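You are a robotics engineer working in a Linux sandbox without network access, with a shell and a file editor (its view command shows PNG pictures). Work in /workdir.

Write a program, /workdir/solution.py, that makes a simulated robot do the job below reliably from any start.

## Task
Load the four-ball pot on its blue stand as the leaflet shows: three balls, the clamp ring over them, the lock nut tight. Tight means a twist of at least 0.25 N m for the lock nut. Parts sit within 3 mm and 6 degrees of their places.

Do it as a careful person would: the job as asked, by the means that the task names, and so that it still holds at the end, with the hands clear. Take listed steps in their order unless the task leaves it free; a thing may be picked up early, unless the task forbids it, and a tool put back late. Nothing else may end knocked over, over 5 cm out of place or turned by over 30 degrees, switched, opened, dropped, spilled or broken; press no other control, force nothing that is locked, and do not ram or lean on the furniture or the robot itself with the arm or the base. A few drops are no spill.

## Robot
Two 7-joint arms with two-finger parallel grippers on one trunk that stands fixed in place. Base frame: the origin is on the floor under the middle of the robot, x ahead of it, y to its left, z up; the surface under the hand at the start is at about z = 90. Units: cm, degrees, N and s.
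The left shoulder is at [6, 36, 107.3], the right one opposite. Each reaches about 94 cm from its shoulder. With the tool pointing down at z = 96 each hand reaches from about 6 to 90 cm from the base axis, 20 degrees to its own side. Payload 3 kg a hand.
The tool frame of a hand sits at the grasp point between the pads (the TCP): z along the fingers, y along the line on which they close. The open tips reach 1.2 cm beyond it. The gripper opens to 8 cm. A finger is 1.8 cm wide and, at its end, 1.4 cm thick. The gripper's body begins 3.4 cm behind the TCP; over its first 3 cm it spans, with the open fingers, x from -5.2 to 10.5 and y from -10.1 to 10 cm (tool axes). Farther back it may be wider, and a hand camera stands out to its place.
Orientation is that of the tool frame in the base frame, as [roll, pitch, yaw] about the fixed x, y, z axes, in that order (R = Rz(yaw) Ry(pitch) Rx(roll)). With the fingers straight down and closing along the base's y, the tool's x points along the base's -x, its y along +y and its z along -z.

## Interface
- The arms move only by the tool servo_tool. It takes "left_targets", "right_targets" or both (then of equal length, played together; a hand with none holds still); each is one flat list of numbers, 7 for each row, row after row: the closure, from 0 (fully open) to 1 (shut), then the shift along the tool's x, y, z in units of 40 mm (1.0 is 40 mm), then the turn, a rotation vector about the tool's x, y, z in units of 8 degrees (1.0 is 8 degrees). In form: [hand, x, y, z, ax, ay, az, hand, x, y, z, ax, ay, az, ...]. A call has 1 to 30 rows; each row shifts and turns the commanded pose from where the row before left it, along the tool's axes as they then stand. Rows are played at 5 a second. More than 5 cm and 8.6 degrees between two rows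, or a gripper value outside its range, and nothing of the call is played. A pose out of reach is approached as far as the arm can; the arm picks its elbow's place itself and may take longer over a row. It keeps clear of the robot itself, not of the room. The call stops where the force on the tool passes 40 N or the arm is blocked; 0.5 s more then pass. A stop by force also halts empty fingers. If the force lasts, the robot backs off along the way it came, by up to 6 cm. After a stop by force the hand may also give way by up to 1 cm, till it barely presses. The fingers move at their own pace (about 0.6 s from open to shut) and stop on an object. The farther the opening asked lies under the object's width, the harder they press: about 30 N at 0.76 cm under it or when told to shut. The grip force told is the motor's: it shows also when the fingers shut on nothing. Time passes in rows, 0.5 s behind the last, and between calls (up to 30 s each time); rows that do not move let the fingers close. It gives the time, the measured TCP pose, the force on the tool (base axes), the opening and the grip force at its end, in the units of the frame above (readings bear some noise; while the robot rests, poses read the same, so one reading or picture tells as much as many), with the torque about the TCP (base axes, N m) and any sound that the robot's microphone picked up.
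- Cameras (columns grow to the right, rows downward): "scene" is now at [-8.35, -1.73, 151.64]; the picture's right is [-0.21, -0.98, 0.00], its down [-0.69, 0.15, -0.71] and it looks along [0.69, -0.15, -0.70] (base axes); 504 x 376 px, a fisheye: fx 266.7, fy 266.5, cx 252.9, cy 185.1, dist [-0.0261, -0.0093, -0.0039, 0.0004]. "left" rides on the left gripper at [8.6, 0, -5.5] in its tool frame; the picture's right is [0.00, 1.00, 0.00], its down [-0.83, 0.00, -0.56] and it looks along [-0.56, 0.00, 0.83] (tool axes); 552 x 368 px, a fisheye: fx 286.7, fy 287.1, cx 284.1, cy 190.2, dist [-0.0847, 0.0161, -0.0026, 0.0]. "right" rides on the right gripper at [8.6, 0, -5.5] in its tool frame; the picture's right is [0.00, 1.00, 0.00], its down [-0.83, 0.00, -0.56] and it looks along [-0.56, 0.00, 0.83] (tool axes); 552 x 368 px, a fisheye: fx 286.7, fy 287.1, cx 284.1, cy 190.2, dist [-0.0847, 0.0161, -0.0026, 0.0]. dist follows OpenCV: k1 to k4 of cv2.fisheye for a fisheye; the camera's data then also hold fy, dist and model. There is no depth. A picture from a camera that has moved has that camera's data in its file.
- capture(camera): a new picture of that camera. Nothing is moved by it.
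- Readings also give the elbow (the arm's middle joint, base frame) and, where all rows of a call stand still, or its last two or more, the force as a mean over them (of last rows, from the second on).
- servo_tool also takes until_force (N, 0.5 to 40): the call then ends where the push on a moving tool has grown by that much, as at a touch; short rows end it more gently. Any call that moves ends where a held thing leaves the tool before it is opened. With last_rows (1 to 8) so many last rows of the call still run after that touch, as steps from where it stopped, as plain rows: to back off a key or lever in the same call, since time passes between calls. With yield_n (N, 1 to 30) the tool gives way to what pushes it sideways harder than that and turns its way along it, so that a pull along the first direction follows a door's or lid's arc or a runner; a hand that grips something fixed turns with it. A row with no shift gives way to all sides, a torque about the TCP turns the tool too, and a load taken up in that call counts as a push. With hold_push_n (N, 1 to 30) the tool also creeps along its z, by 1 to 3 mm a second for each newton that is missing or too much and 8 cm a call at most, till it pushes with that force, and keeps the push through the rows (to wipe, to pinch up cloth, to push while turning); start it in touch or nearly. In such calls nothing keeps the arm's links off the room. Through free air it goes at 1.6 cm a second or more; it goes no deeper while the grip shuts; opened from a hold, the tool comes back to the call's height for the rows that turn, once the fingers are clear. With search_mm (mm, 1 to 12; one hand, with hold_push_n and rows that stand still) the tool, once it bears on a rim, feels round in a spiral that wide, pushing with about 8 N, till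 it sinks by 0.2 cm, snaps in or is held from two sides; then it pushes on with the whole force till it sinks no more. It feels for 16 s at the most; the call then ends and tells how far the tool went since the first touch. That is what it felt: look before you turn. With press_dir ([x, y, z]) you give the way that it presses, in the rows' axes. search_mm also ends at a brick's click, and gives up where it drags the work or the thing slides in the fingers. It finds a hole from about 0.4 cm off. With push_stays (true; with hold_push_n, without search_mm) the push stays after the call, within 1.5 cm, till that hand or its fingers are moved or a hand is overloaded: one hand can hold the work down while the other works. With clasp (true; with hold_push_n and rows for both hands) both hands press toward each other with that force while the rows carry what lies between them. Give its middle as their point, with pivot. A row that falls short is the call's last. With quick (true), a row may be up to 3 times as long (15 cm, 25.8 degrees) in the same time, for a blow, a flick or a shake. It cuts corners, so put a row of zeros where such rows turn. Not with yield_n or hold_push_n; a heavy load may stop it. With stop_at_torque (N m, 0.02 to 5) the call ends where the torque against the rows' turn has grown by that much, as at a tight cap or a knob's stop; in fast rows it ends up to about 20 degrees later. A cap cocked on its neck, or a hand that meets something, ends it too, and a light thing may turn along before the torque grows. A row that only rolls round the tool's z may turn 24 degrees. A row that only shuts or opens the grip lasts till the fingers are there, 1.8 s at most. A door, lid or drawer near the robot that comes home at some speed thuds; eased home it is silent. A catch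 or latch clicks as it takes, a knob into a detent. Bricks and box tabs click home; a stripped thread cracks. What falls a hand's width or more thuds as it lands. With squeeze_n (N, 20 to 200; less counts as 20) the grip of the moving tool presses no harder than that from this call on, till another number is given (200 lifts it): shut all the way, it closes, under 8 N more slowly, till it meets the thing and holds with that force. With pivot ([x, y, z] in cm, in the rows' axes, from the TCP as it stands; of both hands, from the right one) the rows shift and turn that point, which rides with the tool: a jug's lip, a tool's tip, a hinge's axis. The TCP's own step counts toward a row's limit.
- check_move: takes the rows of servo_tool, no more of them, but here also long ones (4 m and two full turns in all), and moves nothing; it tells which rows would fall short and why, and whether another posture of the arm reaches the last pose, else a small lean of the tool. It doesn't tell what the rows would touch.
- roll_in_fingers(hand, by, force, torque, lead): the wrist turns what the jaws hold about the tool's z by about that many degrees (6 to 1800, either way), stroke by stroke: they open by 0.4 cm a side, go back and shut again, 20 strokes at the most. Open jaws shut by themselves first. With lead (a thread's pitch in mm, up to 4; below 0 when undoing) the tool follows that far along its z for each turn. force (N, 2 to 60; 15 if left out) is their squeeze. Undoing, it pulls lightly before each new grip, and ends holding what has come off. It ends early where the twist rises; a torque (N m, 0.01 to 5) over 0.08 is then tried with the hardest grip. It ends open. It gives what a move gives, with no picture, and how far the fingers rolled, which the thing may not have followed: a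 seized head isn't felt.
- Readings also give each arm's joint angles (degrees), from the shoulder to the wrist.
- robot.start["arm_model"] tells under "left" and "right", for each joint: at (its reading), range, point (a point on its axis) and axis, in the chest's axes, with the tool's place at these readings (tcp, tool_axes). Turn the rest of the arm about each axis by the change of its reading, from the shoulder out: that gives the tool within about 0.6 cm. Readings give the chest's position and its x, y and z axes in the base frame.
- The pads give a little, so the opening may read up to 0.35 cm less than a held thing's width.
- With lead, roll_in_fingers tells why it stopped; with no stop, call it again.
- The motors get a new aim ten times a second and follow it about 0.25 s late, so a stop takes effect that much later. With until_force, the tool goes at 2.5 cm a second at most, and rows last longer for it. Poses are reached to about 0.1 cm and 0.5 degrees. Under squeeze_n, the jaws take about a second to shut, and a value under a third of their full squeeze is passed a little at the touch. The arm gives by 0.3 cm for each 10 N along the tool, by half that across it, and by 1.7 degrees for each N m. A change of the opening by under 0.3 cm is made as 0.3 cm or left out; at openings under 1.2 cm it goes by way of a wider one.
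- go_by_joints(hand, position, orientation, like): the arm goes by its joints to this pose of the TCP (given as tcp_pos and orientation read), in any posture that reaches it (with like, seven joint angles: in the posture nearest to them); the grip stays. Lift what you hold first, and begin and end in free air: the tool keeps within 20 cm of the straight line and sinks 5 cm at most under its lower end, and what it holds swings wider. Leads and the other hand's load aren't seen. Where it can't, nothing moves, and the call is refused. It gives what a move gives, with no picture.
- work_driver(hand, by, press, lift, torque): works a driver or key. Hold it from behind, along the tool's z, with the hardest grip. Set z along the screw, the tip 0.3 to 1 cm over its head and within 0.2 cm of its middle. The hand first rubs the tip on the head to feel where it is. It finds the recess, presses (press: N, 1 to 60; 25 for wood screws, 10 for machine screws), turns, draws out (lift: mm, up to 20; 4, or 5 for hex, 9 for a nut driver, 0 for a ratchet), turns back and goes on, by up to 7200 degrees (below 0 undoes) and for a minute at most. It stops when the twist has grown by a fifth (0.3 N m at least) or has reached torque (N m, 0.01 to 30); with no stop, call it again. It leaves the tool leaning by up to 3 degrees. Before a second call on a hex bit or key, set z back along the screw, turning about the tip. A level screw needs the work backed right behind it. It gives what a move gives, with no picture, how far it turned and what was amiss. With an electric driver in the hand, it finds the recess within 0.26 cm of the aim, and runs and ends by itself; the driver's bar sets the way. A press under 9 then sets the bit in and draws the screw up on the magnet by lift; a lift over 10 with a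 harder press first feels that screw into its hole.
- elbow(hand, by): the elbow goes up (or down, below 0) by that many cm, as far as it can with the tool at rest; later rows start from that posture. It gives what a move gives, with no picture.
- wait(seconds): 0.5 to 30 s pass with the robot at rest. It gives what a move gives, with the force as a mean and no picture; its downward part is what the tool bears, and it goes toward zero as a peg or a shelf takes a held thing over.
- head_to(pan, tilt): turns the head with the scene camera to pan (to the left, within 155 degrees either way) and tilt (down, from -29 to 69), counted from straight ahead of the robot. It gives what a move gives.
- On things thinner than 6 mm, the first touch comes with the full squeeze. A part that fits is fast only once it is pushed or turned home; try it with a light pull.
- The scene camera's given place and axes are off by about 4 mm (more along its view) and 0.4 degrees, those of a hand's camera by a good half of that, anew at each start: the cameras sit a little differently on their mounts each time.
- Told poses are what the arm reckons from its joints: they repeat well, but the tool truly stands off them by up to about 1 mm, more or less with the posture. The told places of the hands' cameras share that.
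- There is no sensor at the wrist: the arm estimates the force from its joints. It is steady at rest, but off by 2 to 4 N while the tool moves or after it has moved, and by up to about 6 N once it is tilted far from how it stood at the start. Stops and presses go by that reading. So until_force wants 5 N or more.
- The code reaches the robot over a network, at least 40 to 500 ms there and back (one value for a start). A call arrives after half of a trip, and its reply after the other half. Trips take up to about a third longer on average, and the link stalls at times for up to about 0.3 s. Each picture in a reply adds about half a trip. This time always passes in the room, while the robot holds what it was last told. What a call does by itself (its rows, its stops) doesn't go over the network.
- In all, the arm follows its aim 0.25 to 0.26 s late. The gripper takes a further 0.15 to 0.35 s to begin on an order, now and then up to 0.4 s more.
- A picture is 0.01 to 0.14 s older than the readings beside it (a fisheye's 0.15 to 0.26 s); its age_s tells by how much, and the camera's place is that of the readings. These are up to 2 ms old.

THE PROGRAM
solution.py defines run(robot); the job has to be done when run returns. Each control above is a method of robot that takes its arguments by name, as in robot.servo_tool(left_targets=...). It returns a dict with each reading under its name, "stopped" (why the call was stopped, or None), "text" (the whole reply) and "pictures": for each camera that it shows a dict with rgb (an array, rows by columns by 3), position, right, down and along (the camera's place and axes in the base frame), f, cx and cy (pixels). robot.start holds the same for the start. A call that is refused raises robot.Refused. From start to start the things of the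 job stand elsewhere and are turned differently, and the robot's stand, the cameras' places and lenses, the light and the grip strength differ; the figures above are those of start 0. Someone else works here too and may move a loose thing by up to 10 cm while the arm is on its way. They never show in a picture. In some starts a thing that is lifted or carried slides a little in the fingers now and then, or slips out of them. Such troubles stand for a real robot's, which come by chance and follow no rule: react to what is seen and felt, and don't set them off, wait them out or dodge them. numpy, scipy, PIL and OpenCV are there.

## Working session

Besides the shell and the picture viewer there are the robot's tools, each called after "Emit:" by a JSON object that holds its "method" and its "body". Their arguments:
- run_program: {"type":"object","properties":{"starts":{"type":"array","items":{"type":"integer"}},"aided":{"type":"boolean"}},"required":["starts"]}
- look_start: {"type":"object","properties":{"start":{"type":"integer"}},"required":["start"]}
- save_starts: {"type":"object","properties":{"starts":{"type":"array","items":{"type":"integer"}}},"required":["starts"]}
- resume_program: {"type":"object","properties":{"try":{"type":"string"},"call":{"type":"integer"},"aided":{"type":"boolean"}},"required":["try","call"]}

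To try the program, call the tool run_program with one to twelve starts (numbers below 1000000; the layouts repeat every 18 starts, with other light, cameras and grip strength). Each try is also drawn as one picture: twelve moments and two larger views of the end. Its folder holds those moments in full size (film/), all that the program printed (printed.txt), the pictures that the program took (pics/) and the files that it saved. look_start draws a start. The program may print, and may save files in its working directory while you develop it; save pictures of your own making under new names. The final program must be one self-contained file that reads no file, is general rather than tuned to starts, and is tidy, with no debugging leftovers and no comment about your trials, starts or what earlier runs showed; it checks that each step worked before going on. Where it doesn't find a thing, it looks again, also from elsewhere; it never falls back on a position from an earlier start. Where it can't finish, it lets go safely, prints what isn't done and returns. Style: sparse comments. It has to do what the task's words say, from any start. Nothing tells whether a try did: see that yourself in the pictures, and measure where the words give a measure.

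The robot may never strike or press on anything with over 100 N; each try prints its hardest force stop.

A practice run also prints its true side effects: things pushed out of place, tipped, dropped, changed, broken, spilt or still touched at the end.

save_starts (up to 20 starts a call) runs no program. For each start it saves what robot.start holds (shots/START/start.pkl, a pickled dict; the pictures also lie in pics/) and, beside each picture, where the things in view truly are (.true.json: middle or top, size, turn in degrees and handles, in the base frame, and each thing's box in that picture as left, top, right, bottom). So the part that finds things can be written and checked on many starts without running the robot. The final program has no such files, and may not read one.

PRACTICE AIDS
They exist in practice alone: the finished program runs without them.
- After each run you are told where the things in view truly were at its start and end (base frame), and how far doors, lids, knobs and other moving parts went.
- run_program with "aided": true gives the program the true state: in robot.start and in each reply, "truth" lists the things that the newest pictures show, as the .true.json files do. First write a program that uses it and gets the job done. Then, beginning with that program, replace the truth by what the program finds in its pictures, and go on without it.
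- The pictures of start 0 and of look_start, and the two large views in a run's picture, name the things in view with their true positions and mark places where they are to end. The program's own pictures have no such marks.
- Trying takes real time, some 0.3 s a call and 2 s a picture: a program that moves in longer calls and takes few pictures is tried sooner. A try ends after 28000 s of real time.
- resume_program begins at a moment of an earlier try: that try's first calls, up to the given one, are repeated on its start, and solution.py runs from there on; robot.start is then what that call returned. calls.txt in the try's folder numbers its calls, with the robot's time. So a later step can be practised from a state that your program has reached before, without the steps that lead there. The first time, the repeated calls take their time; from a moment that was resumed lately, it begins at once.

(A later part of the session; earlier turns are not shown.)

```bash
cd /workdir; ls; cat mk.sh; cat runs/013_start0/log.txt | head -150; wc -l src/*
```

```text
ba0.py
ba1.py
ba2.py
ba3.py
cam.py
data
dev.py
dims.py
dims2.py
final.py
lib.py
mk.sh
mont.py
pics
runs
shots
solution.py
src
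start0
t1.py
t10.py
t11.py
t12.py
t2.py
t3.py
t4.py
t5.py
t6.py
t7.py
t8.py
t9.py
v
#!/bin/sh
cd /workdir; cat src/[a-z]_*.py > final.py; cat final.py src/hooks.txt $@ > solution.py; python3 -c "import solution"
[35 57s] survey {'thorough': False} [('leaflet', [85.9, -6.8, 90.0, -12.2], 0.93, 0.53), ('stand', [65.0, -6.1, 90.0, -90.1], 0.69, 0.69), ('lock nut', [50.7, -8.1, 90.0, 0.0], 0.72, 0.9), ('ball rest', [59.1, 12.9, 90.0, -90.2], 0.67, 0.45), ('clamp ring', [65.9, 12.7, 90.0, 0.0], 0.79, 0.82), ('pot', [49.7, -26.4, 90.0, -13.5], 0.71, 0.71), ('ball', [73.0, 0.5, 90.0, 0.0], 0.0, 1.25), ('ball', [49.8, -17.5, 90.0, 0.0], 0.0, 1.17), ('ball', [77.5, 8.8, 90.0, 0.0], 0.0, 1.07)] [[0.1, -0.03, 0.25, 0.21, 0.15, -0.09], [-0.43, 0.19, -0.2, -0.16, 0.22, 0.08]]
[48 87s] confirm pot [49.74, -26.37, 90.0, -13.54] -> [49.62, -26.28, 90.0, -17.2] sup 0.52 TRUE [49.67, -26.41, 91.8] yaw -13.0 tilt 0 z [90.0, 93.6]
[52 94s] descend [49.62, -26.28, 92.2] left 0.01 xy err [0.01, -0.03]
[54 96s] grip pot pred [49.6, -26.35, 90.0, -17.2, 0.0, 0.0] d(tool) [1.66, -0.48, -0.28] dang [-27.69, -3.46, -10.59] sup 0.22 TRUE [49.67, -26.41, 91.8] yaw -13.0 tilt 0 z [90.0, 93.6]
[54 96s] took pot right [49.63, -26.35, 92.22] yaw 163.0 lean [-0.19, 0.06] op 5.55 offset [-0.03, 0.0, 2.22]
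[56 102s] grip pot pred [65.02, -6.03, 93.83, -90.1, 0.1, -0.4] d(tool) [0.22, 0.15, -0.16] dang [11.57, 0.65, 2.14] sup 0.71 TRUE [64.96, -6.16, 95.6] yaw -86.0 tilt 0 z [93.8, 97.5]
[58 106s]   call servo_tool {'until_force': 6.0} stopped: stopped in row 10 (right hand): the force on the tool changed by as much as was asked; the commanded pose now lies on the row's line, as far along as the tool got [64.9, -6.16, 93.96] F [1.0, 0.3, -5.5] M [0.16, 0.14, 0.07] op 5.55 {'stopped in row 10 (right hand)': "the force on the tool changed by as much as was asked; the commanded pose now lies on the row's line, as far along as the tool got"}
[58 106s] descend [64.97, -6.09, 93.12] left 0.84 xy err [-0.07, -0.07]
[59 108s]   call servo_tool {'until_force': 9.0} stopped: stopped in row 3 (right hand): the force on the tool changed by as much as was asked; the commanded pose now lies on the row's line, as far along as the tool got [64.92, -5.99, 93.92] F [0.9, 0.9, -3.5] M [0.09, -0.07, -0.02] op 5.55 {'stopped in row 3 (right hand)': "the force on the tool changed by as much as was asked; the commanded pose now lies on the row's line, as far along as the tool got"}
[59 108s] descend [64.97, -6.09, 93.12] left 0.8 xy err [-0.05, 0.1]
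[60 125s]   call servo_tool {'hold_push_n': 10, 'search_mm': 4} stopped: None [64.83, -6.16, 93.84] F [4.4, -1.5, 2.4] M [0.01, 0.08, 0.03] op 5.55 {'the right tool went since the first touch': [-0.04, -0.09, -0.06]}
[63 127s] grip pot pred [64.92, -5.95, 93.9, -90.1, -0.0, 0.0] d(tool) [-0.73, 0.05, 1.96] dang [-2.74, -20.91, 0.04] sup 0.6 TRUE [64.96, -5.96, 96.5] yaw -86.0 tilt 9 z [93.4, 99.5]
[65 132s]   call servo_tool {'until_force': 6.0} stopped: stopped in row 10 (right hand): the force on the tool changed by as much as was asked; the commanded pose now lies on the row's line, as far along as the tool got [64.97, -6.12, 93.92] F [1.0, 0.5, -6.8] M [0.01, -0.01, 0.09] op 5.55 {'stopped in row 10 (right hand)': "the force on the tool changed by as much as was asked; the commanded pose now lies on the row's line, as far along as the tool got"}
[65 132s] descend [64.97, -6.09, 93.12] left 0.8 xy err [-0.0, -0.03]
[66 133s]   call servo_tool {'until_force': 9.0} stopped: stopped in row 3 (right hand): the force on the tool changed by as much as was asked; the commanded pose now lies on the row's line, as far along as the tool got [64.93, -6.13, 93.91] F [0.6, 0.6, -6.9] M [-0.05, 0.16, 0.03] op 5.55 {'stopped in row 3 (right hand)': "the force on the tool changed by as much as was asked; the commanded pose now lies on the row's line, as far along as the tool got"}
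[66 133s] descend [64.97, -6.09, 93.12] left 0.79 xy err [-0.04, -0.04]
[67 142s]   call servo_tool {'hold_push_n': 10, 'search_mm': 4} stopped: stopped in row 3 (right hand): it sank and bears again, or is held from two sides; the commanded pose is now the measured one [65.02, -5.78, 93.43] F [-0.3, -1.4, -3.3] M [-0.05, -0.02, 0.13] op 5.55 {'the right tool went since the first touch': [0.09, 0.35, -0.45], 'stopped in row 3 (right hand)': 'it sank and bears again, or is held from two sides; the commanded pose is now the measured one'}
[67 142s] let go pot [64.99, -5.75, 91.21, -93.1, -0.07, 0.6] yaw 87.1
[76 157s] seen pot [64.92, -5.94, 91.33, -89.29, 0.0, 0.0] sup 0.57 TRUE [65.0, -5.95, 93.0] yaw -90.0 tilt 0 z [91.2, 94.8]
[81 164s] confirm ball [49.75, -17.5, 90.0, 0.0] -> [50.09, -17.4, 90.0, 0.0] sup 0.0 TRUE [50.0, -17.4, 90.6] yaw -1.0 tilt 0 z [90.0, 91.3]
[85 172s] descend [50.09, -17.4, 91.34] left 0.02 xy err [0.02, -0.06]
[86 174s] took ball right [50.1, -17.45, 91.37] yaw 29.9 lean [0.01, -0.22] op 1.15 offset [-0.01, -0.0, 0.73]
[88 180s] descend [64.3, -5.94, 96.2] left -0.08 xy err [0.02, 0.0]
[88 180s] let go ball [64.33, -5.93, 94.75, 0.0, 0.0, 0.0] yaw 29.9
[97 194s] balls in [([-0.9, 0.05], 1.9), ([-0.35, -0.85], 0.77), ([-0.0, 0.6], 0.48)]
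[103 207s] confirm ball [73.0, 0.5, 90.0, 0.0] -> [73.1, 0.6, 90.0, 0.0] sup 0.0 TRUE [73.1, 0.7, 90.6] yaw 94.0 tilt 0 z [90.0, 91.3]
[107 214s] descend [73.1, 0.6, 91.34] left -0.01 xy err [0.01, 0.11]
[108 216s] took ball left [73.11, 0.71, 91.34] yaw -15.2 lean [0.0, -0.0] op 1.15 offset [-0.02, -0.0, 0.7]
[110 221s] descend [65.5, -5.96, 96.2] left -0.04 xy err [-0.01, -0.05]
[110 221s] let go ball [65.51, -6.02, 94.82, 0.0, 0.0, 0.0] yaw -15.2
[119 235s] balls in [([0.6, 0.3], 2.0), ([-0.7, 0.25], 2.0), ([-0.5, -0.8], 0.77)]
[124 242s] confirm ball [77.5, 8.75, 90.0, 0.0] -> [77.68, 9.01, 90.0, 0.0] sup 0.0 TRUE [77.6, 9.0, 90.6] yaw 80.0 tilt 0 z [90.0, 91.3]
[128 252s] descend [77.68, 9.01, 91.34] left 0.0 xy err [-0.05, -0.0]
[129 255s] took ball left [77.63, 9.0, 91.34] yaw -15.0 lean [0.39, -0.1] op 1.15 offset [-0.05, 0.0, 0.71]
[131 261s] descend [64.98, -6.52, 96.2] left 0.01 xy err [-0.04, 0.01]
[131 261s] let go ball [64.98, -6.52, 94.87, 0.0, 0.0, 0.0] yaw -14.9
[140 274s] balls in [([0.05, -0.6], 2.0), ([0.4, 0.85], 2.0), ([-0.65, 0.2], 1.95)]
[147 287s] seen pot [65.08, -5.95, 91.2, -89.75, 0.0, 0.0] sup 0.7 TRUE [65.0, -5.95, 93.0] yaw -90.0 tilt 0 z [91.2, 94.8]
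[152 294s] confirm clamp ring [65.91, 12.68, 90.0, 0.0] -> [65.98, 12.78, 90.0, 0.0] sup 0.85 TRUE [65.9, 12.8, 91.0] yaw 10.0 tilt 0 z [90.0, 92.1]
[156 301s] descend [65.98, 12.78, 92.6] left 0.01 xy err [0.01, -0.04]
[158 303s] grip clamp ring pred [65.97, 12.76, 90.0, 0.0, 0.0, 0.0] d(tool) [0.0, 0.06, -0.04] dang [0.0, -0.02, 0.55] sup 0.98 TRUE [65.9, 12.8, 91.1] yaw 10.0 tilt 0 z [90.0, 92.1]
[158 303s] took clamp ring left [65.99, 12.76, 92.66] yaw -22.2 lean [-0.19, 0.08] op 3.51 offset [0.02, -0.0, 2.66]
[160 308s] grip clamp ring pred [65.01, -5.86, 95.63, -0.1, 0.04, 0.09] d(tool) [0.54, 0.12, -0.31] dang [0.0, -5.61, 4.76] sup 0.66 TRUE [64.9, -5.8, 96.7] yaw 10.0 tilt 0 z [95.6, 97.7]
[162 312s]   call servo_tool {'until_force': 6.0} stopped: stopped in row 8 (left hand): the force on the tool changed by as much as was asked; the commanded pose now lies on the row's line, as far along as the tool got [65.13, -5.93, 96.36] F [0.6, 0.3, 1.0] M [-0.17, 0.09, -0.13] op 3.51 {'stopped in row 8 (left hand)': "the force on the tool changed by as much as was asked; the commanded pose now lies on the row's line, as far along as the tool got"}
[162 312s] descend [65.09, -5.95, 96.06] left 0.3 xy err [0.04, 0.02]
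[162 312s] let go clamp ring [65.11, -5.93, 93.7, -0.1, 0.04, 0.09] yaw -22.3
[172 332s] seen pot [64.98, -5.83, 91.2, -89.53, 0.0, 0.0] sup 0.41 TRUE [65.0, -5.95, 93.0] yaw -90.0 tilt 0 z [91.2, 94.8]
[177 338s] confirm lock nut [50.71, -8.11, 90.0, 0.0] -> [50.69, -8.09, 90.0, 0.0] sup 0.87 TRUE [50.7, -8.0, 91.0] yaw 78.0 tilt 0 z [90.0, 92.1]
[181 345s] descend [50.69, -8.09, 91.6] left 0.03 xy err [0.09, 0.03]
[183 346s] grip lock nut pred [50.68, -8.07, 90.0, 0.0, 0.0, 0.0] d(tool) [0.02, -0.05, 0.05] dang [0.0, -0.43, 1.51] sup 0.92 TRUE [50.7, -8.0, 91.1] yaw 78.0 tilt 0 z [90.0, 92.1]
[183 346s] took lock nut right [50.75, -8.04, 91.63] yaw 29.6 lean [0.14, -0.04] op 5.59 offset [0.08, 0.0, 1.63]
[185 351s] grip lock nut pred [64.9, -5.79, 96.52, 0.0, -0.0, 0.0] d(tool) [0.08, -0.06, -0.15] dang [0.0, 0.94, -0.87] sup 0.67 TRUE [64.9, -5.8, 97.6] yaw 78.0 tilt 0 z [96.5, 98.6]
[187 355s]   call servo_tool {'until_force': 6.0} stopped: stopped in row 8 (right hand): the force on the tool changed by as much as was asked; the commanded pose now lies on the row's line, as far along as the tool got [65.04, -5.88, 96.4] F [2.2, 0.2, -2.4] M [-0.07, 0.18, 0.05] op 5.59 {'stopped in row 8 (right hand)': "the force on the tool changed by as much as was asked; the commanded pose now lies on the row's line, as far along as the tool got"}
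[187 355s] descend [65.05, -5.79, 96.13] left 0.27 xy err [-0.01, -0.09]
[187 355s] let go lock nut [64.97, -5.91, 94.77, 0.0, -0.0, 0.0] yaw 29.6
[196 367s] seen lock nut [64.97, -6.0, 94.83, 0.0, 0.0, 0.0] sup 0.61 TRUE [65.0, -5.9, 95.9] yaw 78.0 tilt 0 z [94.8, 96.9]
[198 373s] descend [64.97, -6.0, 96.5] left -0.07 xy err [0.06, -0.04]
[199 425s]   call roll_in_fingers {'hand': 'right', 'by': 720, 'force': 15, 'torque': 0.45, 'lead': 2.0} stopped: None [64.99, -5.97, 96.12] F [0.9, -0.4, -0.5] M [0.1, -0.01, 0.11] op 6.99 {'fingers rolled': 720.0, 'strokes': 6}
[200 465s]   call roll_in_fingers {'hand': 'right', 'by': 720, 'force': 15, 'torque': 0.45, 'lead': 2.0} stopped: the twist at the wrist rose to the torque asked for [65.22, -5.86, 96.1] F [1.0, 1.0, 0.4] M [-0.23, 0.01, -0.02] op 6.96 {'fingers rolled': 413.0, 'strokes': 5}
[209 478s] seen lock nut [65.0, -6.02, 94.26, 0.0, 0.0, 0.0] sup 0.59 TRUE [65.0, -6.0, 95.2] yaw 64.0 tilt 0 z [94.2, 96.3]
[211 484s] end cpu 19.75
   65 src/a_head.py
  120 src/b_view.py
  417 src/c_shapes.py
   57 src/collect_main.py
  152 src/d_arm.py
  102 src/e_plan.py
   42 src/explore_base.py
  368 src/f_job.py
   66 src/hooks.txt
   12 src/x_main.txt
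 1401 total
```

```bash
cd /workdir; cat src/a_head.py src/b_view.py src/c_shapes.py
```

```text
"""Loads the four-ball pot on its stand: pot, three balls, clamp ring, lock nut.

Lengths are in cm and angles in degrees. Parts are found by colour and measured by fitting
their edges to the pictures of the hand cameras, which are calibrated on the stand.
"""
from itertools import islice, product

import cv2
import numpy as np
from scipy import ndimage
from scipy.optimize import least_squares
from scipy.spatial.transform import Rotation

TABLE = 90.0
BALL = 0.635                            # radius
PLATE = 1.2                             # height of the stand's plate
WELL, RIM = 2.0, 3.6                    # the pot's floor and top, over its foot
RING_HOME = 2.5                         # the clamp ring's foot over the pot's
NUT_HOME = 3.0                          # the tight nut's foot over the pot's
TWIST = 0.45                            # N m, for the lock nut
TIP = 1.2                               # the finger tips' reach beyond the TCP
HOVER = 5.5                             # the hand's height over a grasp while it takes a last look
RELEASE = 1.0                           # how far the jaws open to let go
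CAMERA = np.array([8.6, 0.0, -5.5])     # in the tool frame
SIGHT = np.array([-0.562, 0.0, 0.827])
UP = np.array([0.0, 0.0, 1.0])
FLIP = np.diag([-1.0, 1.0, -1.0])       # the tool's axes with the fingers straight down


class Mishap(Exception):
    """A step went wrong; it may work after a new look."""


def rot(vector):
    return Rotation.from_rotvec(vector, degrees=True).as_matrix()


def spin(yaw):
    return rot([0.0, 0.0, yaw])


def heading(angle):
    return np.array([np.cos(np.radians(angle)), np.sin(np.radians(angle))])


def bearing(v):
    return np.degrees(np.arctan2(v[1], v[0]))


def wrap(angle):
    return (angle + 180.0) % 360.0 - 180.0


def apart(a, b):
    return float(np.hypot(a[0] - b[0], a[1] - b[1]))


def at(xy, z):
    return np.array([xy[0], xy[1], z], float)


def unit(v):
    return v / (np.linalg.norm(v, axis=-1, keepdims=True) + 1e-12)


# ---------------------------------------------------------------- pictures

def sample(image, uv):
    """Bilinear values of an image at pixel positions of any shape."""
    flat = np.asarray(uv, np.float32).reshape(-1, 2)
    padded = np.pad(flat, ((0, -len(flat) % 1024), (0, 0))).reshape(-1, 1024, 2)
    out = cv2.remap(image, padded, None, cv2.INTER_LINEAR, borderMode=cv2.BORDER_REPLICATE)
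    return out.reshape(-1, *image.shape[2:])[:len(flat)].reshape(uv.shape[:-1] + image.shape[2:])


def box(lo, hi, counts=(2, 2, 2)):
    axes = [np.linspace(a, b, n) for a, b, n in zip(lo, hi, counts)]
    return np.stack(np.meshgrid(*axes, indexing='ij'), -1).reshape(-1, 3)


class View:
    """A fisheye picture. `mount` is the camera's calibration (shift, turn), shared by its pictures."""

    def __init__(self, picture, mount, tool, opening):
        self.mount = mount
        self.told_place = np.array(picture['position'], float)
        u, _, vt = np.linalg.svd(np.array([picture[k] for k in ('right', 'down', 'along')], float).T)
        self.told_axes = u @ vt
        self.f = np.array([picture['f'], picture.get('fy', picture['f'])])
        self.centre = np.array([picture['cx'], picture['cy']])
        self.dist = np.array(picture['dist'], float)
        self.rgb = np.ascontiguousarray(picture['rgb'][..., :3])
        self.valid = self.free_pixels(tool, opening)
        colour = self.rgb.astype(np.float32)
        colour = cv2.GaussianBlur(colour / self.bench_colour(colour), (0, 0), 0.6)
        red, green, blue = cv2.split(colour)
        self.grey = np.minimum(colour.mean(2), 1.3)
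        self.blue = blue - red
        self.gold = (red + green) / 2 - blue
        self.vivid = np.clip(np.ptp(colour, axis=2) / (self.grey + 0.1) / 0.3 - 1, 0, 1)
        self.cues = self.colour_cues()

    @property
    def place(self):
        return self.told_place + self.told_axes @ self.mount[:3]

    @property
    def axes(self):
        return self.told_axes @ rot(self.mount[3:])

    def bend(self, angle):
        return angle * (1 + angle ** 2 * np.polyval(self.dist[::-1], angle ** 2))

    def project(self, points):
        q = (np.asarray(points, float) - self.place) @ self.axes
        r = np.hypot(q[..., 0], q[..., 1]) + 1e-12
        angle = np.minimum(np.arctan2(r, q[..., 2]), 1.5)
        return q[..., :2] * (self.bend(angle) / r)[..., None] * self.f + self.centre

    def ray(self, uv):
        m = (np.asarray(uv, float) - self.centre) / self.f
        d = np.hypot(m[..., 0], m[..., 1]) + 1e-12
        angles = np.linspace(0, 1.5, 400)
        angle = np.interp(d, self.bend(angles), angles)
        q = np.concatenate([m * (np.sin(angle) / d)[..., None], np.cos(angle)[..., None]], -1)
        return q @ self.axes.T

    def on_level(self, uv, z):
        ray = self.ray(uv)
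        return self.place + ray * ((z - self.place[2]) / np.minimum(ray[..., 2], -1e-3))[..., None]

    def sees(self, uv):
        h, w = self.valid.shape
        u, v = np.round(uv[..., 0]).astype(int), np.round(uv[..., 1]).astype(int)
        return self.valid[np.clip(v, 0, h - 1), np.clip(u, 0, w - 1)]

    def free_pixels(self, tool, opening):
        """Pixels inside the lens's circle that the camera's own hand doesn't cover."""
        dark = cv2.blur(self.rgb.max(2), (5, 5)) < 12
        labels, _ = ndimage.label(dark)
        corners = labels[[0, 0, -1, -1], [0, -1, 0, -1]]
        hidden = cv2.dilate(np.isin(labels, corners[corners > 0]).astype(np.uint8), np.ones((13, 13), np.uint8))
        hidden[:2] = hidden[-2:] = hidden[:, :2] = hidden[:, -2:] = 1
        half = opening / 2
        blocks = [((-3.0, y0, -6.0), (3.4, y1, -3.3)) for y0, y1 in ((-10.5, -3.0), (-4.0, 4.0), (3.0, 10.5))]
        for side in (-1, 1):
            blocks.append(((-1.05, side * (half - 0.05), -1.2), (1.05, side * (half + 1.7), 1.4)))
            blocks.append(((-1.3, side * (half + 0.6), -3.6), (1.3, side * (half + 3.0), -0.6)))
        return (hidden == 0) & self.uncovered([tool[0] + box(lo, hi, (2, 5, 2)) @ tool[1].T for lo, hi in blocks], 3)

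    def colour_cues(self):
        """How much each pixel looks like each kind of surface, about 0 to 1."""
        tint = cv2.GaussianBlur(self.gold / (self.grey + 0.1), (0, 0), 0.8)
        blue, brass = np.clip(-tint / 0.2 - 0.7, 0, 1), np.clip(tint / 0.2 - 1, 0, 1)
        plain = (1 - blue) * (1 - brass)
        black = np.clip((0.45 - self.grey) / 0.2, 0, 1) * plain
        busy = self.texture()[0]
        return dict(blue=blue, brass=brass, black=black, busy=busy, steel=busy * plain,
                    cream=np.clip(tint / 0.1, -0.7, 1.5) * plain)

    def texture(self, shown=1.0):
        """Edges of any kind, and speckle: edges in all directions at once, as on a chrome ball."""
        dx, dy = np.array(np.gradient(np.log(self.grey + 0.1))) * shown / 0.06
        xx, xy, yy = (cv2.GaussianBlur(m.astype(np.float32), (0, 0), 2.0) for m in (dx * dx, dx * dy, dy * dy))
        least = np.maximum((xx + yy) / 2 - np.hypot((xx - yy) / 2, xy), 0)
        return np.minimum(np.sqrt(xx + yy), 1.0), np.minimum(np.sqrt(least), 2.0)

    def uncovered(self, hulls, margin=2):
        """Pixels that show none of the given convex solids."""
        covered = np.zeros(self.rgb.shape[:2], np.uint8)
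        for points in hulls:
            points = points[(points - self.place) @ self.axes[:, 2] > 1.0]
            if len(points):
                cv2.fillConvexPoly(covered, cv2.convexHull(self.project(points).round().astype(np.int32)), 1)
        return cv2.dilate(covered, np.ones((2 * margin + 1,) * 2, np.uint8)) == 0

    def bench_colour(self, colour):
        uv = np.stack(np.meshgrid(np.arange(0, colour.shape[1], 4), np.arange(0, colour.shape[0], 4)), -1)
        spot = self.on_level(uv, TABLE)
        bench = self.sees(uv) & (abs(spot[..., 0] - 57) < 22) & (abs(spot[..., 1]) < 48)
        values = colour[::4, ::4][bench if bench.sum() > 200 else self.sees(uv)]
        level = values.mean(1)
        return np.median(values[level >= np.percentile(level, 35)], axis=0) + 1


# ---------------------------------------------------------------- things

def circle(radius, height, centre=(0.0, 0.0), count=48):
    """Edge points as rows of place, tangent and outward direction."""
    angle = np.linspace(0, 2 * np.pi, count, endpoint=False)
    out = np.stack([np.cos(angle), np.sin(angle), 0 * angle], 1)
    return np.stack([at(centre, height) + radius * out, np.cross(UP, out), out], 1)


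def line(a, b, out, count=10):
    points = np.linspace(a, b, count)
    return np.stack([points, 0 * points + unit(points[-1] - points[0]), 0 * points + out], 1)


def facing(edge, eye, least=0.0):
    return np.einsum('ij,ij->i', unit((eye - edge[:, 0])[:, :2]), edge[:, 2, :2]) > least


def near_side(edge, eye, least=0.0):
    return edge[facing(edge, eye, least)]


def far_side(edge, eye, least=0.0):
    return edge[~facing(edge, eye, least)]


def rod_sides(start, end, radius, height, eye):
    side = unit(np.cross([1.0, 0.0, 0.0], eye - height * UP))
    return np.concatenate([line([start, 0, height] + s * radius, [end, 0, height] + s * radius, s, 8)
                           for s in (side, -side)])


class Thing:
    """A rigid thing, with `p` in its foot.

    width: between the jaws; hold: the TCP's height over the foot; deck: the height of a flat top.
    discs: (x, y, inner radius, outer radius, top); slabs: (from x, to x, half width, top).
    patterns(points): (cue, its height, where the cue is high, where it is low).
    edges(eye): (edge points, channel, 1 where the channel is higher inside, -1 where lower, 0 for either).
    """
    discs = slabs = ()
    deck = 0.0
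    free = (0, 1)
    yaws = (0.0,)

    def __init__(self, p, yaw=0.0, tilt=(0.0, 0.0)):
        self.state = np.array([*p, yaw, *tilt], float)
        self.support = 0.0

    @property
    def p(self):
        return self.state[:3]

    @property
    def yaw(self):
        return self.state[3]

    @property
    def R(self):
        return rot([*self.state[4:], 0.0]) @ spin(self.yaw)

    def to_base(self, points):
        return np.asarray(points, float) @ self.R.T + self.p

    def to_own(self, points):
        return (points - self.p) @ self.R

    def columns(self, points):
        """For each solid: the level distance of points from it, their height over its top, and that top."""
        x, y, z = np.moveaxis(self.to_own(points), -1, 0)
        for cx, cy, inner, outer, top in self.discs:
            r = np.hypot(x - cx, y - cy)
            yield (np.maximum(r - outer, inner - r) if inner else r - outer), z - top, top
        for start, end, half, top in self.slabs:
            yield np.maximum(np.maximum(start - x, x - end), abs(y) - half), z - top, top

    def beside(self, points):
        return np.min([level for level, _, _ in self.columns(points)], 0)

    def gap(self, points, floor=0.0):
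        """The distance of points from those solids that rise above the floor."""
        return np.min([np.maximum(level, over) + 99.0 * (self.p[2] + top < floor + 0.05)
                       for level, over, top in self.columns(points)], 0)

    def underside(self):
        discs = [circle(r, 0.0, (x, y), 16)[:, 0] for x, y, _, outer, _ in self.discs[:1] for r in (outer, outer / 2)]
        slabs = [box((start, -half, 0.7), (end, half, 0.7), (9, 2, 1)) for start, end, half, _ in self.slabs]
        return np.concatenate(discs + slabs)

    def hulls(self):
        """Convex solids that hide what lies behind them and can't carry a ball."""
        discs = [np.concatenate([circle(outer, z, (x, y), 16)[:, 0] for z in (0.0, top)])
                 for x, y, inner, outer, top in self.discs if not inner]
        slabs = [box((start, -half, 0.7), (end, half, top), (4, 2, 2)) for start, end, half, top in self.slabs]
        return [self.to_base(points) for points in discs + ([] if self.deck else slabs)]

    def masks(self, points):
        gap = self.beside(points)
        return gap < -0.1, (gap > 0.5) & (gap < 1.6)


class Stand(Thing):
    name, deck = 'stand', PLATE
    free, yaws = (0, 1, 3), range(-180, 180, 5)
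    pins, screws = ((7.0, -0.92), (7.0, 0.92)), ((-6.2, 0.0), (10.7, 0.0))
    discs = ((0, 0, 2.88, 3.5, 1.8), *((*pin, 0, 0.42, 3.85) for pin in pins), *((*s, 0, 0.48, 0.7) for s in screws))
    slabs = ((-5.0, 9.5, 4.5, PLATE), (-7.2, 11.7, 1.25, 0.4))

    def patterns(self, points):
        inside, around = self.masks(points)
        seat = abs(np.linalg.norm(points - self.p, axis=-1) - 3.2) < 0.3
        return [('blue', PLATE, inside & ~seat, around | seat)]

    def edges(self, eye):
        def sides(inset, z):
            return np.concatenate(
                [line([-4.4, s * (4.5 - inset), z], [8.9, s * (4.5 - inset), z], [0, s, 0], 20) for s in (-1, 1)] +
                [line([x, s * 1.9, z], [x, s * 4.0, z], [np.sign(x), 0, 0], 6)
                 for s in (-1, 1) for x in (inset - 5.0, 9.5 - inset)])
        return ([(near_side(sides(0.1, 0.0), eye), 'blue', 1), (far_side(sides(0.03, 1.13), eye), 'grey', -1),
                 (circle(3.5, 1.8), 'grey', 1), (circle(2.88, 1.6, count=24), 'grey', -1)] +
                [(circle(0.38, 3.85, pin, 10), 'grey', 1) for pin in self.pins] +
                [(circle(0.46, 0.7, screw, 10), 'grey', 1) for screw in self.screws])


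class Leaflet(Thing):
    """A tent of card; `p` is the middle of its front edge."""
    name = 'leaflet'
    free, yaws = (0, 3), range(-30, 31, 2)
    slabs = ((-0.3, 19.5, 23.5, 26.5),)

    def hulls(self):
        return [self.to_base([[x, y + dy, z] for x, z in ((-0.3, 0), (4.5, 13), (9.5, 26.5), (19.5, 0)) for dy in (0, 6)])
                for y in np.arange(-24, 24, 6)]

    def gap(self, points, floor=0.0):
        x, y, z = np.moveaxis(self.to_own(points), -1, 0)
        return np.max([0.34 * z - 0.94 * (x + 0.5), abs(y) - 23.5, x - 19.5, z - 27.0], 0)

    def patterns(self, points):
        x, y, _ = np.moveaxis(self.to_own(points), -1, 0)
        inside = (x > 0.4) & (x < 2.5) & (abs(y) < 21)
        return [('cream', 0.0, inside, (abs(x) < 2.5) & (abs(y) < 24) & ~inside),
                ('busy', 0.0, (abs(x - 0.4) < 0.6) & (abs(y) < 21), (abs(x + 1) < 2) & (abs(y) < 25) & (x < -1))]

    def edges(self, eye):
        return [(line([0.4, -20, 0], [0.4, 20, 0], [-1, 0, 0], 50), 'grey', 1)]


class Rest(Thing):
    name, deck = 'ball rest', 1.0
    free, yaws = (0, 1, 3), range(-90, 90, 5)
    tees = ((-4.0, 0.0), (0.0, 0.0), (4.0, 0.0))
    discs = tuple((*tee, 0, 0.55, 2.0) for tee in tees)
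    slabs = ((-6.25, 6.25, 2.0, 1.0),)

    def patterns(self, points):
        gap = self.beside(points)
        return [('cream', 1.0, *self.masks(points)), ('busy', 1.0, abs(gap) < 0.25, abs(abs(gap) - 1.0) < 0.2)]

    def edges(self, eye):
        sides = [line([-5.8, 2 * s, 1], [5.8, 2 * s, 1], [0, s, 0], 16) for s in (-1, 1)]
        ends = [line([6.25 * s, -1.6, 1], [6.25 * s, 1.6, 1], [s, 0, 0], 8) for s in (-1, 1)]
        return [(np.concatenate(sides + ends), 'grey', 1)]


class Pot(Thing):
    name, width, hold = 'pot', 5.6, 2.2
    free, yaws = (0, 1, 3), range(-180, 180, 4)
    discs = ((0, 0, 0, 2.8, 2.1), (0, 0, 0, 2.25, 3.6))
    slabs = ((2.7, 9.0, 0.5, 1.9), (9.0, 12.5, 0.68, 2.1))

    def patterns(self, points):
        inside, around = self.masks(points)
        grip = self.to_own(points)[..., 0] > 9
        return [('steel', 2.2, inside & ~grip, around & ~grip), ('black', 1.4, inside & grip, around & grip)]

    def edges(self, eye):
        return [(near_side(circle(1.92, 3.6), eye), 'grey', -1), (far_side(circle(1.85, 3.55), eye), 'grey', -1),
                (near_side(circle(2.24, 3.55), eye, 0.3), 'grey', 1), (far_side(circle(2.24, 3.55), eye), 'grey', 0),
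                (near_side(circle(2.7, 2.1), eye, 0.3), 'grey', -1), (near_side(circle(2.82, 2.0), eye, 0.3), 'grey', 1),
                (rod_sides(9.3, 12.2, 0.66, 1.35, eye), 'grey', -1)]


class Ring(Thing):
    name, width, hold = 'clamp ring', 3.6, 2.6
    discs = ((0, 0, 0, 1.8, 2.1),)

    def patterns(self, points):
        return [('black', 1.2, *self.masks(points))]

    def edges(self, eye):
        return [(near_side(circle(1.77, 0.0), eye), 'grey', -1), (far_side(circle(1.77, 2.1), eye), 'grey', -1)]


class Nut(Thing):
    name, width, hold = 'lock nut', 5.6, 1.6
    discs = ((0, 0, 0, 2.8, 2.1),)

    def patterns(self, points):
        return [('brass', 1.2, *self.masks(points))]

    def edges(self, eye):
        return [(near_side(circle(2.73, 0.0), eye), 'gold', 1), (far_side(circle(2.75, 2.1), eye), 'gold', 1),
                (near_side(circle(1.19, 2.1), eye), 'grey', -1)]


class Ball(Thing):
    name, width = 'ball', 2 * BALL
    discs = ((0, 0, 0, BALL, 2 * BALL),)


# ---------------------------------------------------------------- measuring

def edge_pixels(thing, view, edge):
    """Where edge points show in a picture, and their outward normals there."""
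    uv, ahead, out = view.project(thing.to_base(edge[:, 0] + 0.01 * np.array([0 * edge[:, 0], edge[:, 1], edge[:, 2]])))
    normal = unit(ahead - uv)[:, ::-1] * [1, -1]
    return uv, normal * np.sign(np.sum(normal * (out - uv), 1))[:, None]


def edge_marks(thing, view, reach):
    """Seeks each edge point of a thing along its normal. Rows: own point, normal, pixel found, strength."""
    offsets = np.arange(-reach - 1.0, reach + 1.01, 0.5)
    marks = [np.zeros((0, 8))]
    for edge, channel, sign in thing.edges(thing.to_own(view.place)):
        if not len(edge):
            continue
        uv, normal = edge_pixels(thing, view, edge)
        track = uv[:, None] + offsets[:, None] * normal[:, None]
        along = normal[:, None, ::-1] * [1, -1]
        values = sum(sample(getattr(view, channel), track + k * along) for k in (-1, 0, 1)) / 3
        fall = values[:, :-2] - values[:, 2:]
        fall = fall * sign if sign else abs(fall)
        best = 1 + np.argmax(fall[:, 1:-1] * np.exp(-0.5 * (offsets[2:-2] / reach) ** 2), 1)
        a, b, c = (fall[np.arange(len(uv)), best + k] for k in (-1, 0, 1))
        shift = offsets[1 + best] + 0.5 * np.clip(0.5 * (c - a) / np.maximum(2 * b - a - c, 1e-4), -1, 1)
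        strength = np.clip((b - 0.008) / 0.03, 0, 1)
        rows = np.column_stack([edge[:, 0], normal, uv + shift[:, None] * normal, strength])
        marks.append(rows[view.sees(track).all(1)])
    return np.concatenate(marks)


def fit(thing, views, reaches=(4, 2, 2), free=None, mounts=()):
    """Moves a thing, and the given camera mounts, till its edges lie on those in the pictures."""
    free = list(thing.free if free is None else free)
    first = np.concatenate([thing.state[free], *mounts])
    slack = np.concatenate([np.array([3.0, 3.0, 1.0, 20.0, 6.0, 6.0])[free]] + [np.full(6, 0.35)] * len(mounts))

    def misses(x):
        thing.state[free] = x[:len(free)]
        for mount, values in zip(mounts, x[len(free):].reshape(-1, 6)):
            mount[:] = values
        return np.concatenate([np.sum((view.project(thing.to_base(m[:, :3])) - m[:, 5:7]) * m[:, 3:5], 1)
                               for view, m in zip(views, marks)])

    thing.support, change = 0.0, np.zeros(len(first))
    for reach in reaches:
        marks = [edge_marks(thing, view, reach) for view in views]
        strength = np.concatenate([np.zeros((0, 8))] + marks)[:, 7]
        if len(strength) < 12:
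            return thing
        change = least_squares(lambda c: np.concatenate([misses(first + c * slack) * strength, c]), change,
                               loss='cauchy', f_scale=reach / 4, max_nfev=12).x
        miss = misses(first + change * slack)
    thing.support = float(np.mean(strength * np.exp(-0.5 * (miss / 0.8) ** 2)))
    return thing


def jump_to_edges(thing, views, changes):
    """Makes that change (x, y, yaw) to a thing after which the pictures show most of its edges."""
    score = np.zeros(len(changes))
    turns = Rotation.from_rotvec(changes[:, 2:] * UP, degrees=True).as_matrix()
    for view in views:
        for edge, channel, sign in thing.edges(thing.to_own(view.place)):
            if len(edge):
                _, normal = edge_pixels(thing, view, edge)
                points = edge[:, 0] @ thing.R.T @ turns.transpose(0, 2, 1) + (thing.p + changes * [1, 1, 0])[:, None]
                uv, image = view.project(points), getattr(view, channel)
                fall = np.tanh((sample(image, uv - normal) - sample(image, uv + normal)) / 0.08)
                score += np.sum((fall * sign if sign else abs(fall)) * view.sees(uv), 1)
    thing.state[[0, 1, 3]] += changes[np.argmax(score - 0.2 * abs(changes[:, 2]))]


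def measure(thing, views, span=1.0, free=None):
    """Finds a thing's exact place from one that is right within the span."""
    sideways = span if 1 in thing.free else 0.0
    jump_to_edges(thing, views, box((-span, -sideways, 0), (span, sideways, 0), (21, 21, 1)))
    if 3 in thing.free:
        jump_to_edges(thing, views, box((0, 0, -12), (0, 0, 12), (1, 1, 49)))
    return fit(thing, views, (3, 2, 2), free)


# ---------------------------------------------------------------- finding

class Patch:
    """A square grid over part of the bench."""

    def __init__(self, lo, hi, step):
        self.lo, self.step = np.array(lo[:2], float), step
        self.xy = np.stack(np.meshgrid(*(np.arange(a, b, step) for a, b in zip(lo[:2], hi[:2])), indexing='ij'), -1)

    def level(self, z):
        return np.dstack([self.xy, np.broadcast_to(z, self.xy.shape[:2])])

    def merge(self, views, images, z, part=0.4):
        """Images as they would lie at height z: a quantile over the views that see each cell."""
        points, layers = self.level(z), [np.full(self.xy.shape[:2], np.nan)]
        for view, image in zip(views, images):
            uv, ray = view.project(points), view.place - points
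            near = view.sees(uv) & (np.hypot(ray[..., 0], ray[..., 1]) < 2.0 * ray[..., 2])
            layers.append(np.where(near, sample(image.astype(np.float32), uv), np.nan))
        layers = np.sort(layers, 0)
        index = (np.maximum(np.isfinite(layers).sum(0) - 1, 0) * part).astype(int)
        return np.nan_to_num(np.take_along_axis(layers, index[None], 0)[0]).astype(np.float32)

    def ring_mean(self, image, inner, outer):
        cells = int(outer / self.step)
        r = np.hypot(*np.mgrid[-cells:cells + 1, -cells:cells + 1]) * self.step
        kernel = (r >= inner) & (r <= outer)
        return cv2.filter2D(image, -1, kernel / kernel.sum())

    def peaks(self, score, distance, count):
        score = score.copy()
        for _ in range(count):
            cell = np.unravel_index(np.argmax(score), score.shape)
            yield cell, score[cell]
            score[np.linalg.norm(self.xy - self.xy[cell], axis=-1) < distance] = -9


BENCH = Patch((32, -62), (100, 62), 0.25)


def closest(views, point, count):
    seeing = [view for view in views if view.sees(view.project(point))]
    return sorted(seeing, key=lambda view: np.linalg.norm(view.place - point))[:count]


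def candidates(kind, views, patch, others=()):
    """The likeliest places of a kind of thing, each fitted to its edges, the best first."""
    half = round((26.0 if kind is Leaflet else 14.5 if kind.slabs else 4.5) / patch.step) * patch.step
    around = Patch((-half, -half), (half + patch.step / 2,) * 2, patch.step).level(0.0)
    untaken = np.all([other.beside(patch.level(TABLE)) > 0.3 for other in others], 0)
    cues = [patch.merge(views, [view.cues[name] for view in views], TABLE + z) * untaken
            for name, z, _, _ in kind((0, 0, 0)).patterns(around)]
    scores = [np.mean([cv2.filter2D(cue, -1, high / high.sum() - low / low.sum(), borderType=cv2.BORDER_CONSTANT)
                       for cue, (_, _, high, low) in zip(cues, kind((0, 0, 0), yaw).patterns(around))], 0)
              for yaw in kind.yaws]
    turn, score = np.argmax(scores, 0), np.max(scores, 0)
    found = []
    for cell, value in patch.peaks(score, 3.0, 5):
        if value > max(0.12, 0.6 * score.max()):
            thing = kind(at(patch.xy[cell], TABLE), kind.yaws[turn[cell]])
            thing.likeness = float(value)
            found.append(measure(thing, closest(views, thing.p + UP, 4)))
    return sorted(found, key=lambda thing: -thing.likeness * min(thing.support, 0.55))


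def find_balls(views, patch, things, count=6):
    """Balls on the bench or on a flat thing, the likeliest first."""
    hulls = [hull for thing in things for hull in thing.hulls()]
    shown = [view.uncovered(hulls) & view.valid for view in views]
    speckle = [np.where(s, view.texture(s)[1], np.nan) for view, s in zip(views, shown)]
    decks = [thing for thing in things if thing.deck]
    bare = np.all([thing.beside(patch.level(TABLE)) > 0.7 for thing in things], 0)
    vivid = patch.merge(views, [np.where(s, view.vivid, np.nan) for view, s in zip(views, shown)], TABLE + 0.5, 0.25)
    best, floor = np.zeros((2, *patch.xy.shape[:2]))
    for deck in [None] + decks:
        z = TABLE + (deck.deck if deck else 0.0)
        centres = patch.level(z + BALL)
        room = np.all([thing.gap(centres) > 0.35 for thing in things], 0)
        if deck:
            room &= deck.gap(patch.level(z - 0.1)) < 0.05
        if room.any():
            cue = patch.merge(views, speckle, z + BALL + 0.15, 0.35)
            score = (patch.ring_mean(cue, 0, 0.45) - 1.5 * patch.ring_mean(cue, 1.1, 1.8)) * room
            floor[score > best] = z
            best = np.maximum(best, score)
    best -= 4 * patch.ring_mean(vivid * bare, 0, 1.8)
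    balls = []
    for cell, value in patch.peaks(best, 1.1, count):
        if value > 0.15:
            balls.append(Ball(at(patch.xy[cell], floor[cell])))
            balls[-1].likeness = float(value)
    return balls


def balls_in(pot, views):
    """The balls that lie in the pot's well."""
    patch = Patch(pot.p - 1.0, pot.p + 1.01, 0.05)
    bore = pot.to_base(circle(1.75, 3.6, count=24)[:, 0])
    inside = [~view.uncovered([bore], 0) & view.valid for view in views]
    speckle = patch.merge(views, [np.where(s, view.texture(s)[1], np.nan) for view, s in zip(views, inside)],
                          pot.p[2] + WELL + BALL + 0.2, 0.5)
    score = patch.ring_mean(speckle, 0, 0.3) * (np.linalg.norm(patch.xy - pot.p[:2], axis=-1) < 0.95)
    return [(patch.xy[cell], value) for cell, value in patch.peaks(score, 1.05, 3)]


class Clutter:
    """Whatever else stands on the bench, taken as low or tall blocks."""

    def __init__(self, views, patch, things):
        hulls = [hull for thing in things for hull in thing.hulls()]
        busy = [np.where(view.uncovered(hulls, 4), view.cues['busy'], np.nan) for view in views]
        mask = np.all([thing.beside(patch.level(TABLE)) > 1.5 for thing in things], 0)
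        self.patch, self.blocks = patch, []
        for z, top in ((0.7, 3.0), (4.5, 9.0)):
            mask = ndimage.binary_dilation(mask, iterations=4) if self.blocks else mask
            mask &= patch.merge(views, busy, TABLE + z, 0.2) > 0.4
            mask = ndimage.binary_opening(ndimage.binary_closing(mask, iterations=2), iterations=3)
            distance = ndimage.distance_transform_edt(~mask) * patch.step if mask.any() else 99.0 + mask
            self.blocks.append((distance - 0.5, TABLE + top))

    def gap(self, points, floor=0.0):
        cell = np.clip((points[..., :2] - self.patch.lo) / self.patch.step, 0, np.array(self.patch.xy.shape[:2]) - 1)
        i, j = np.moveaxis(cell.astype(int), -1, 0)
        return np.min([np.maximum(distance[i, j], points[..., 2] - top) for distance, top in self.blocks], 0)
```

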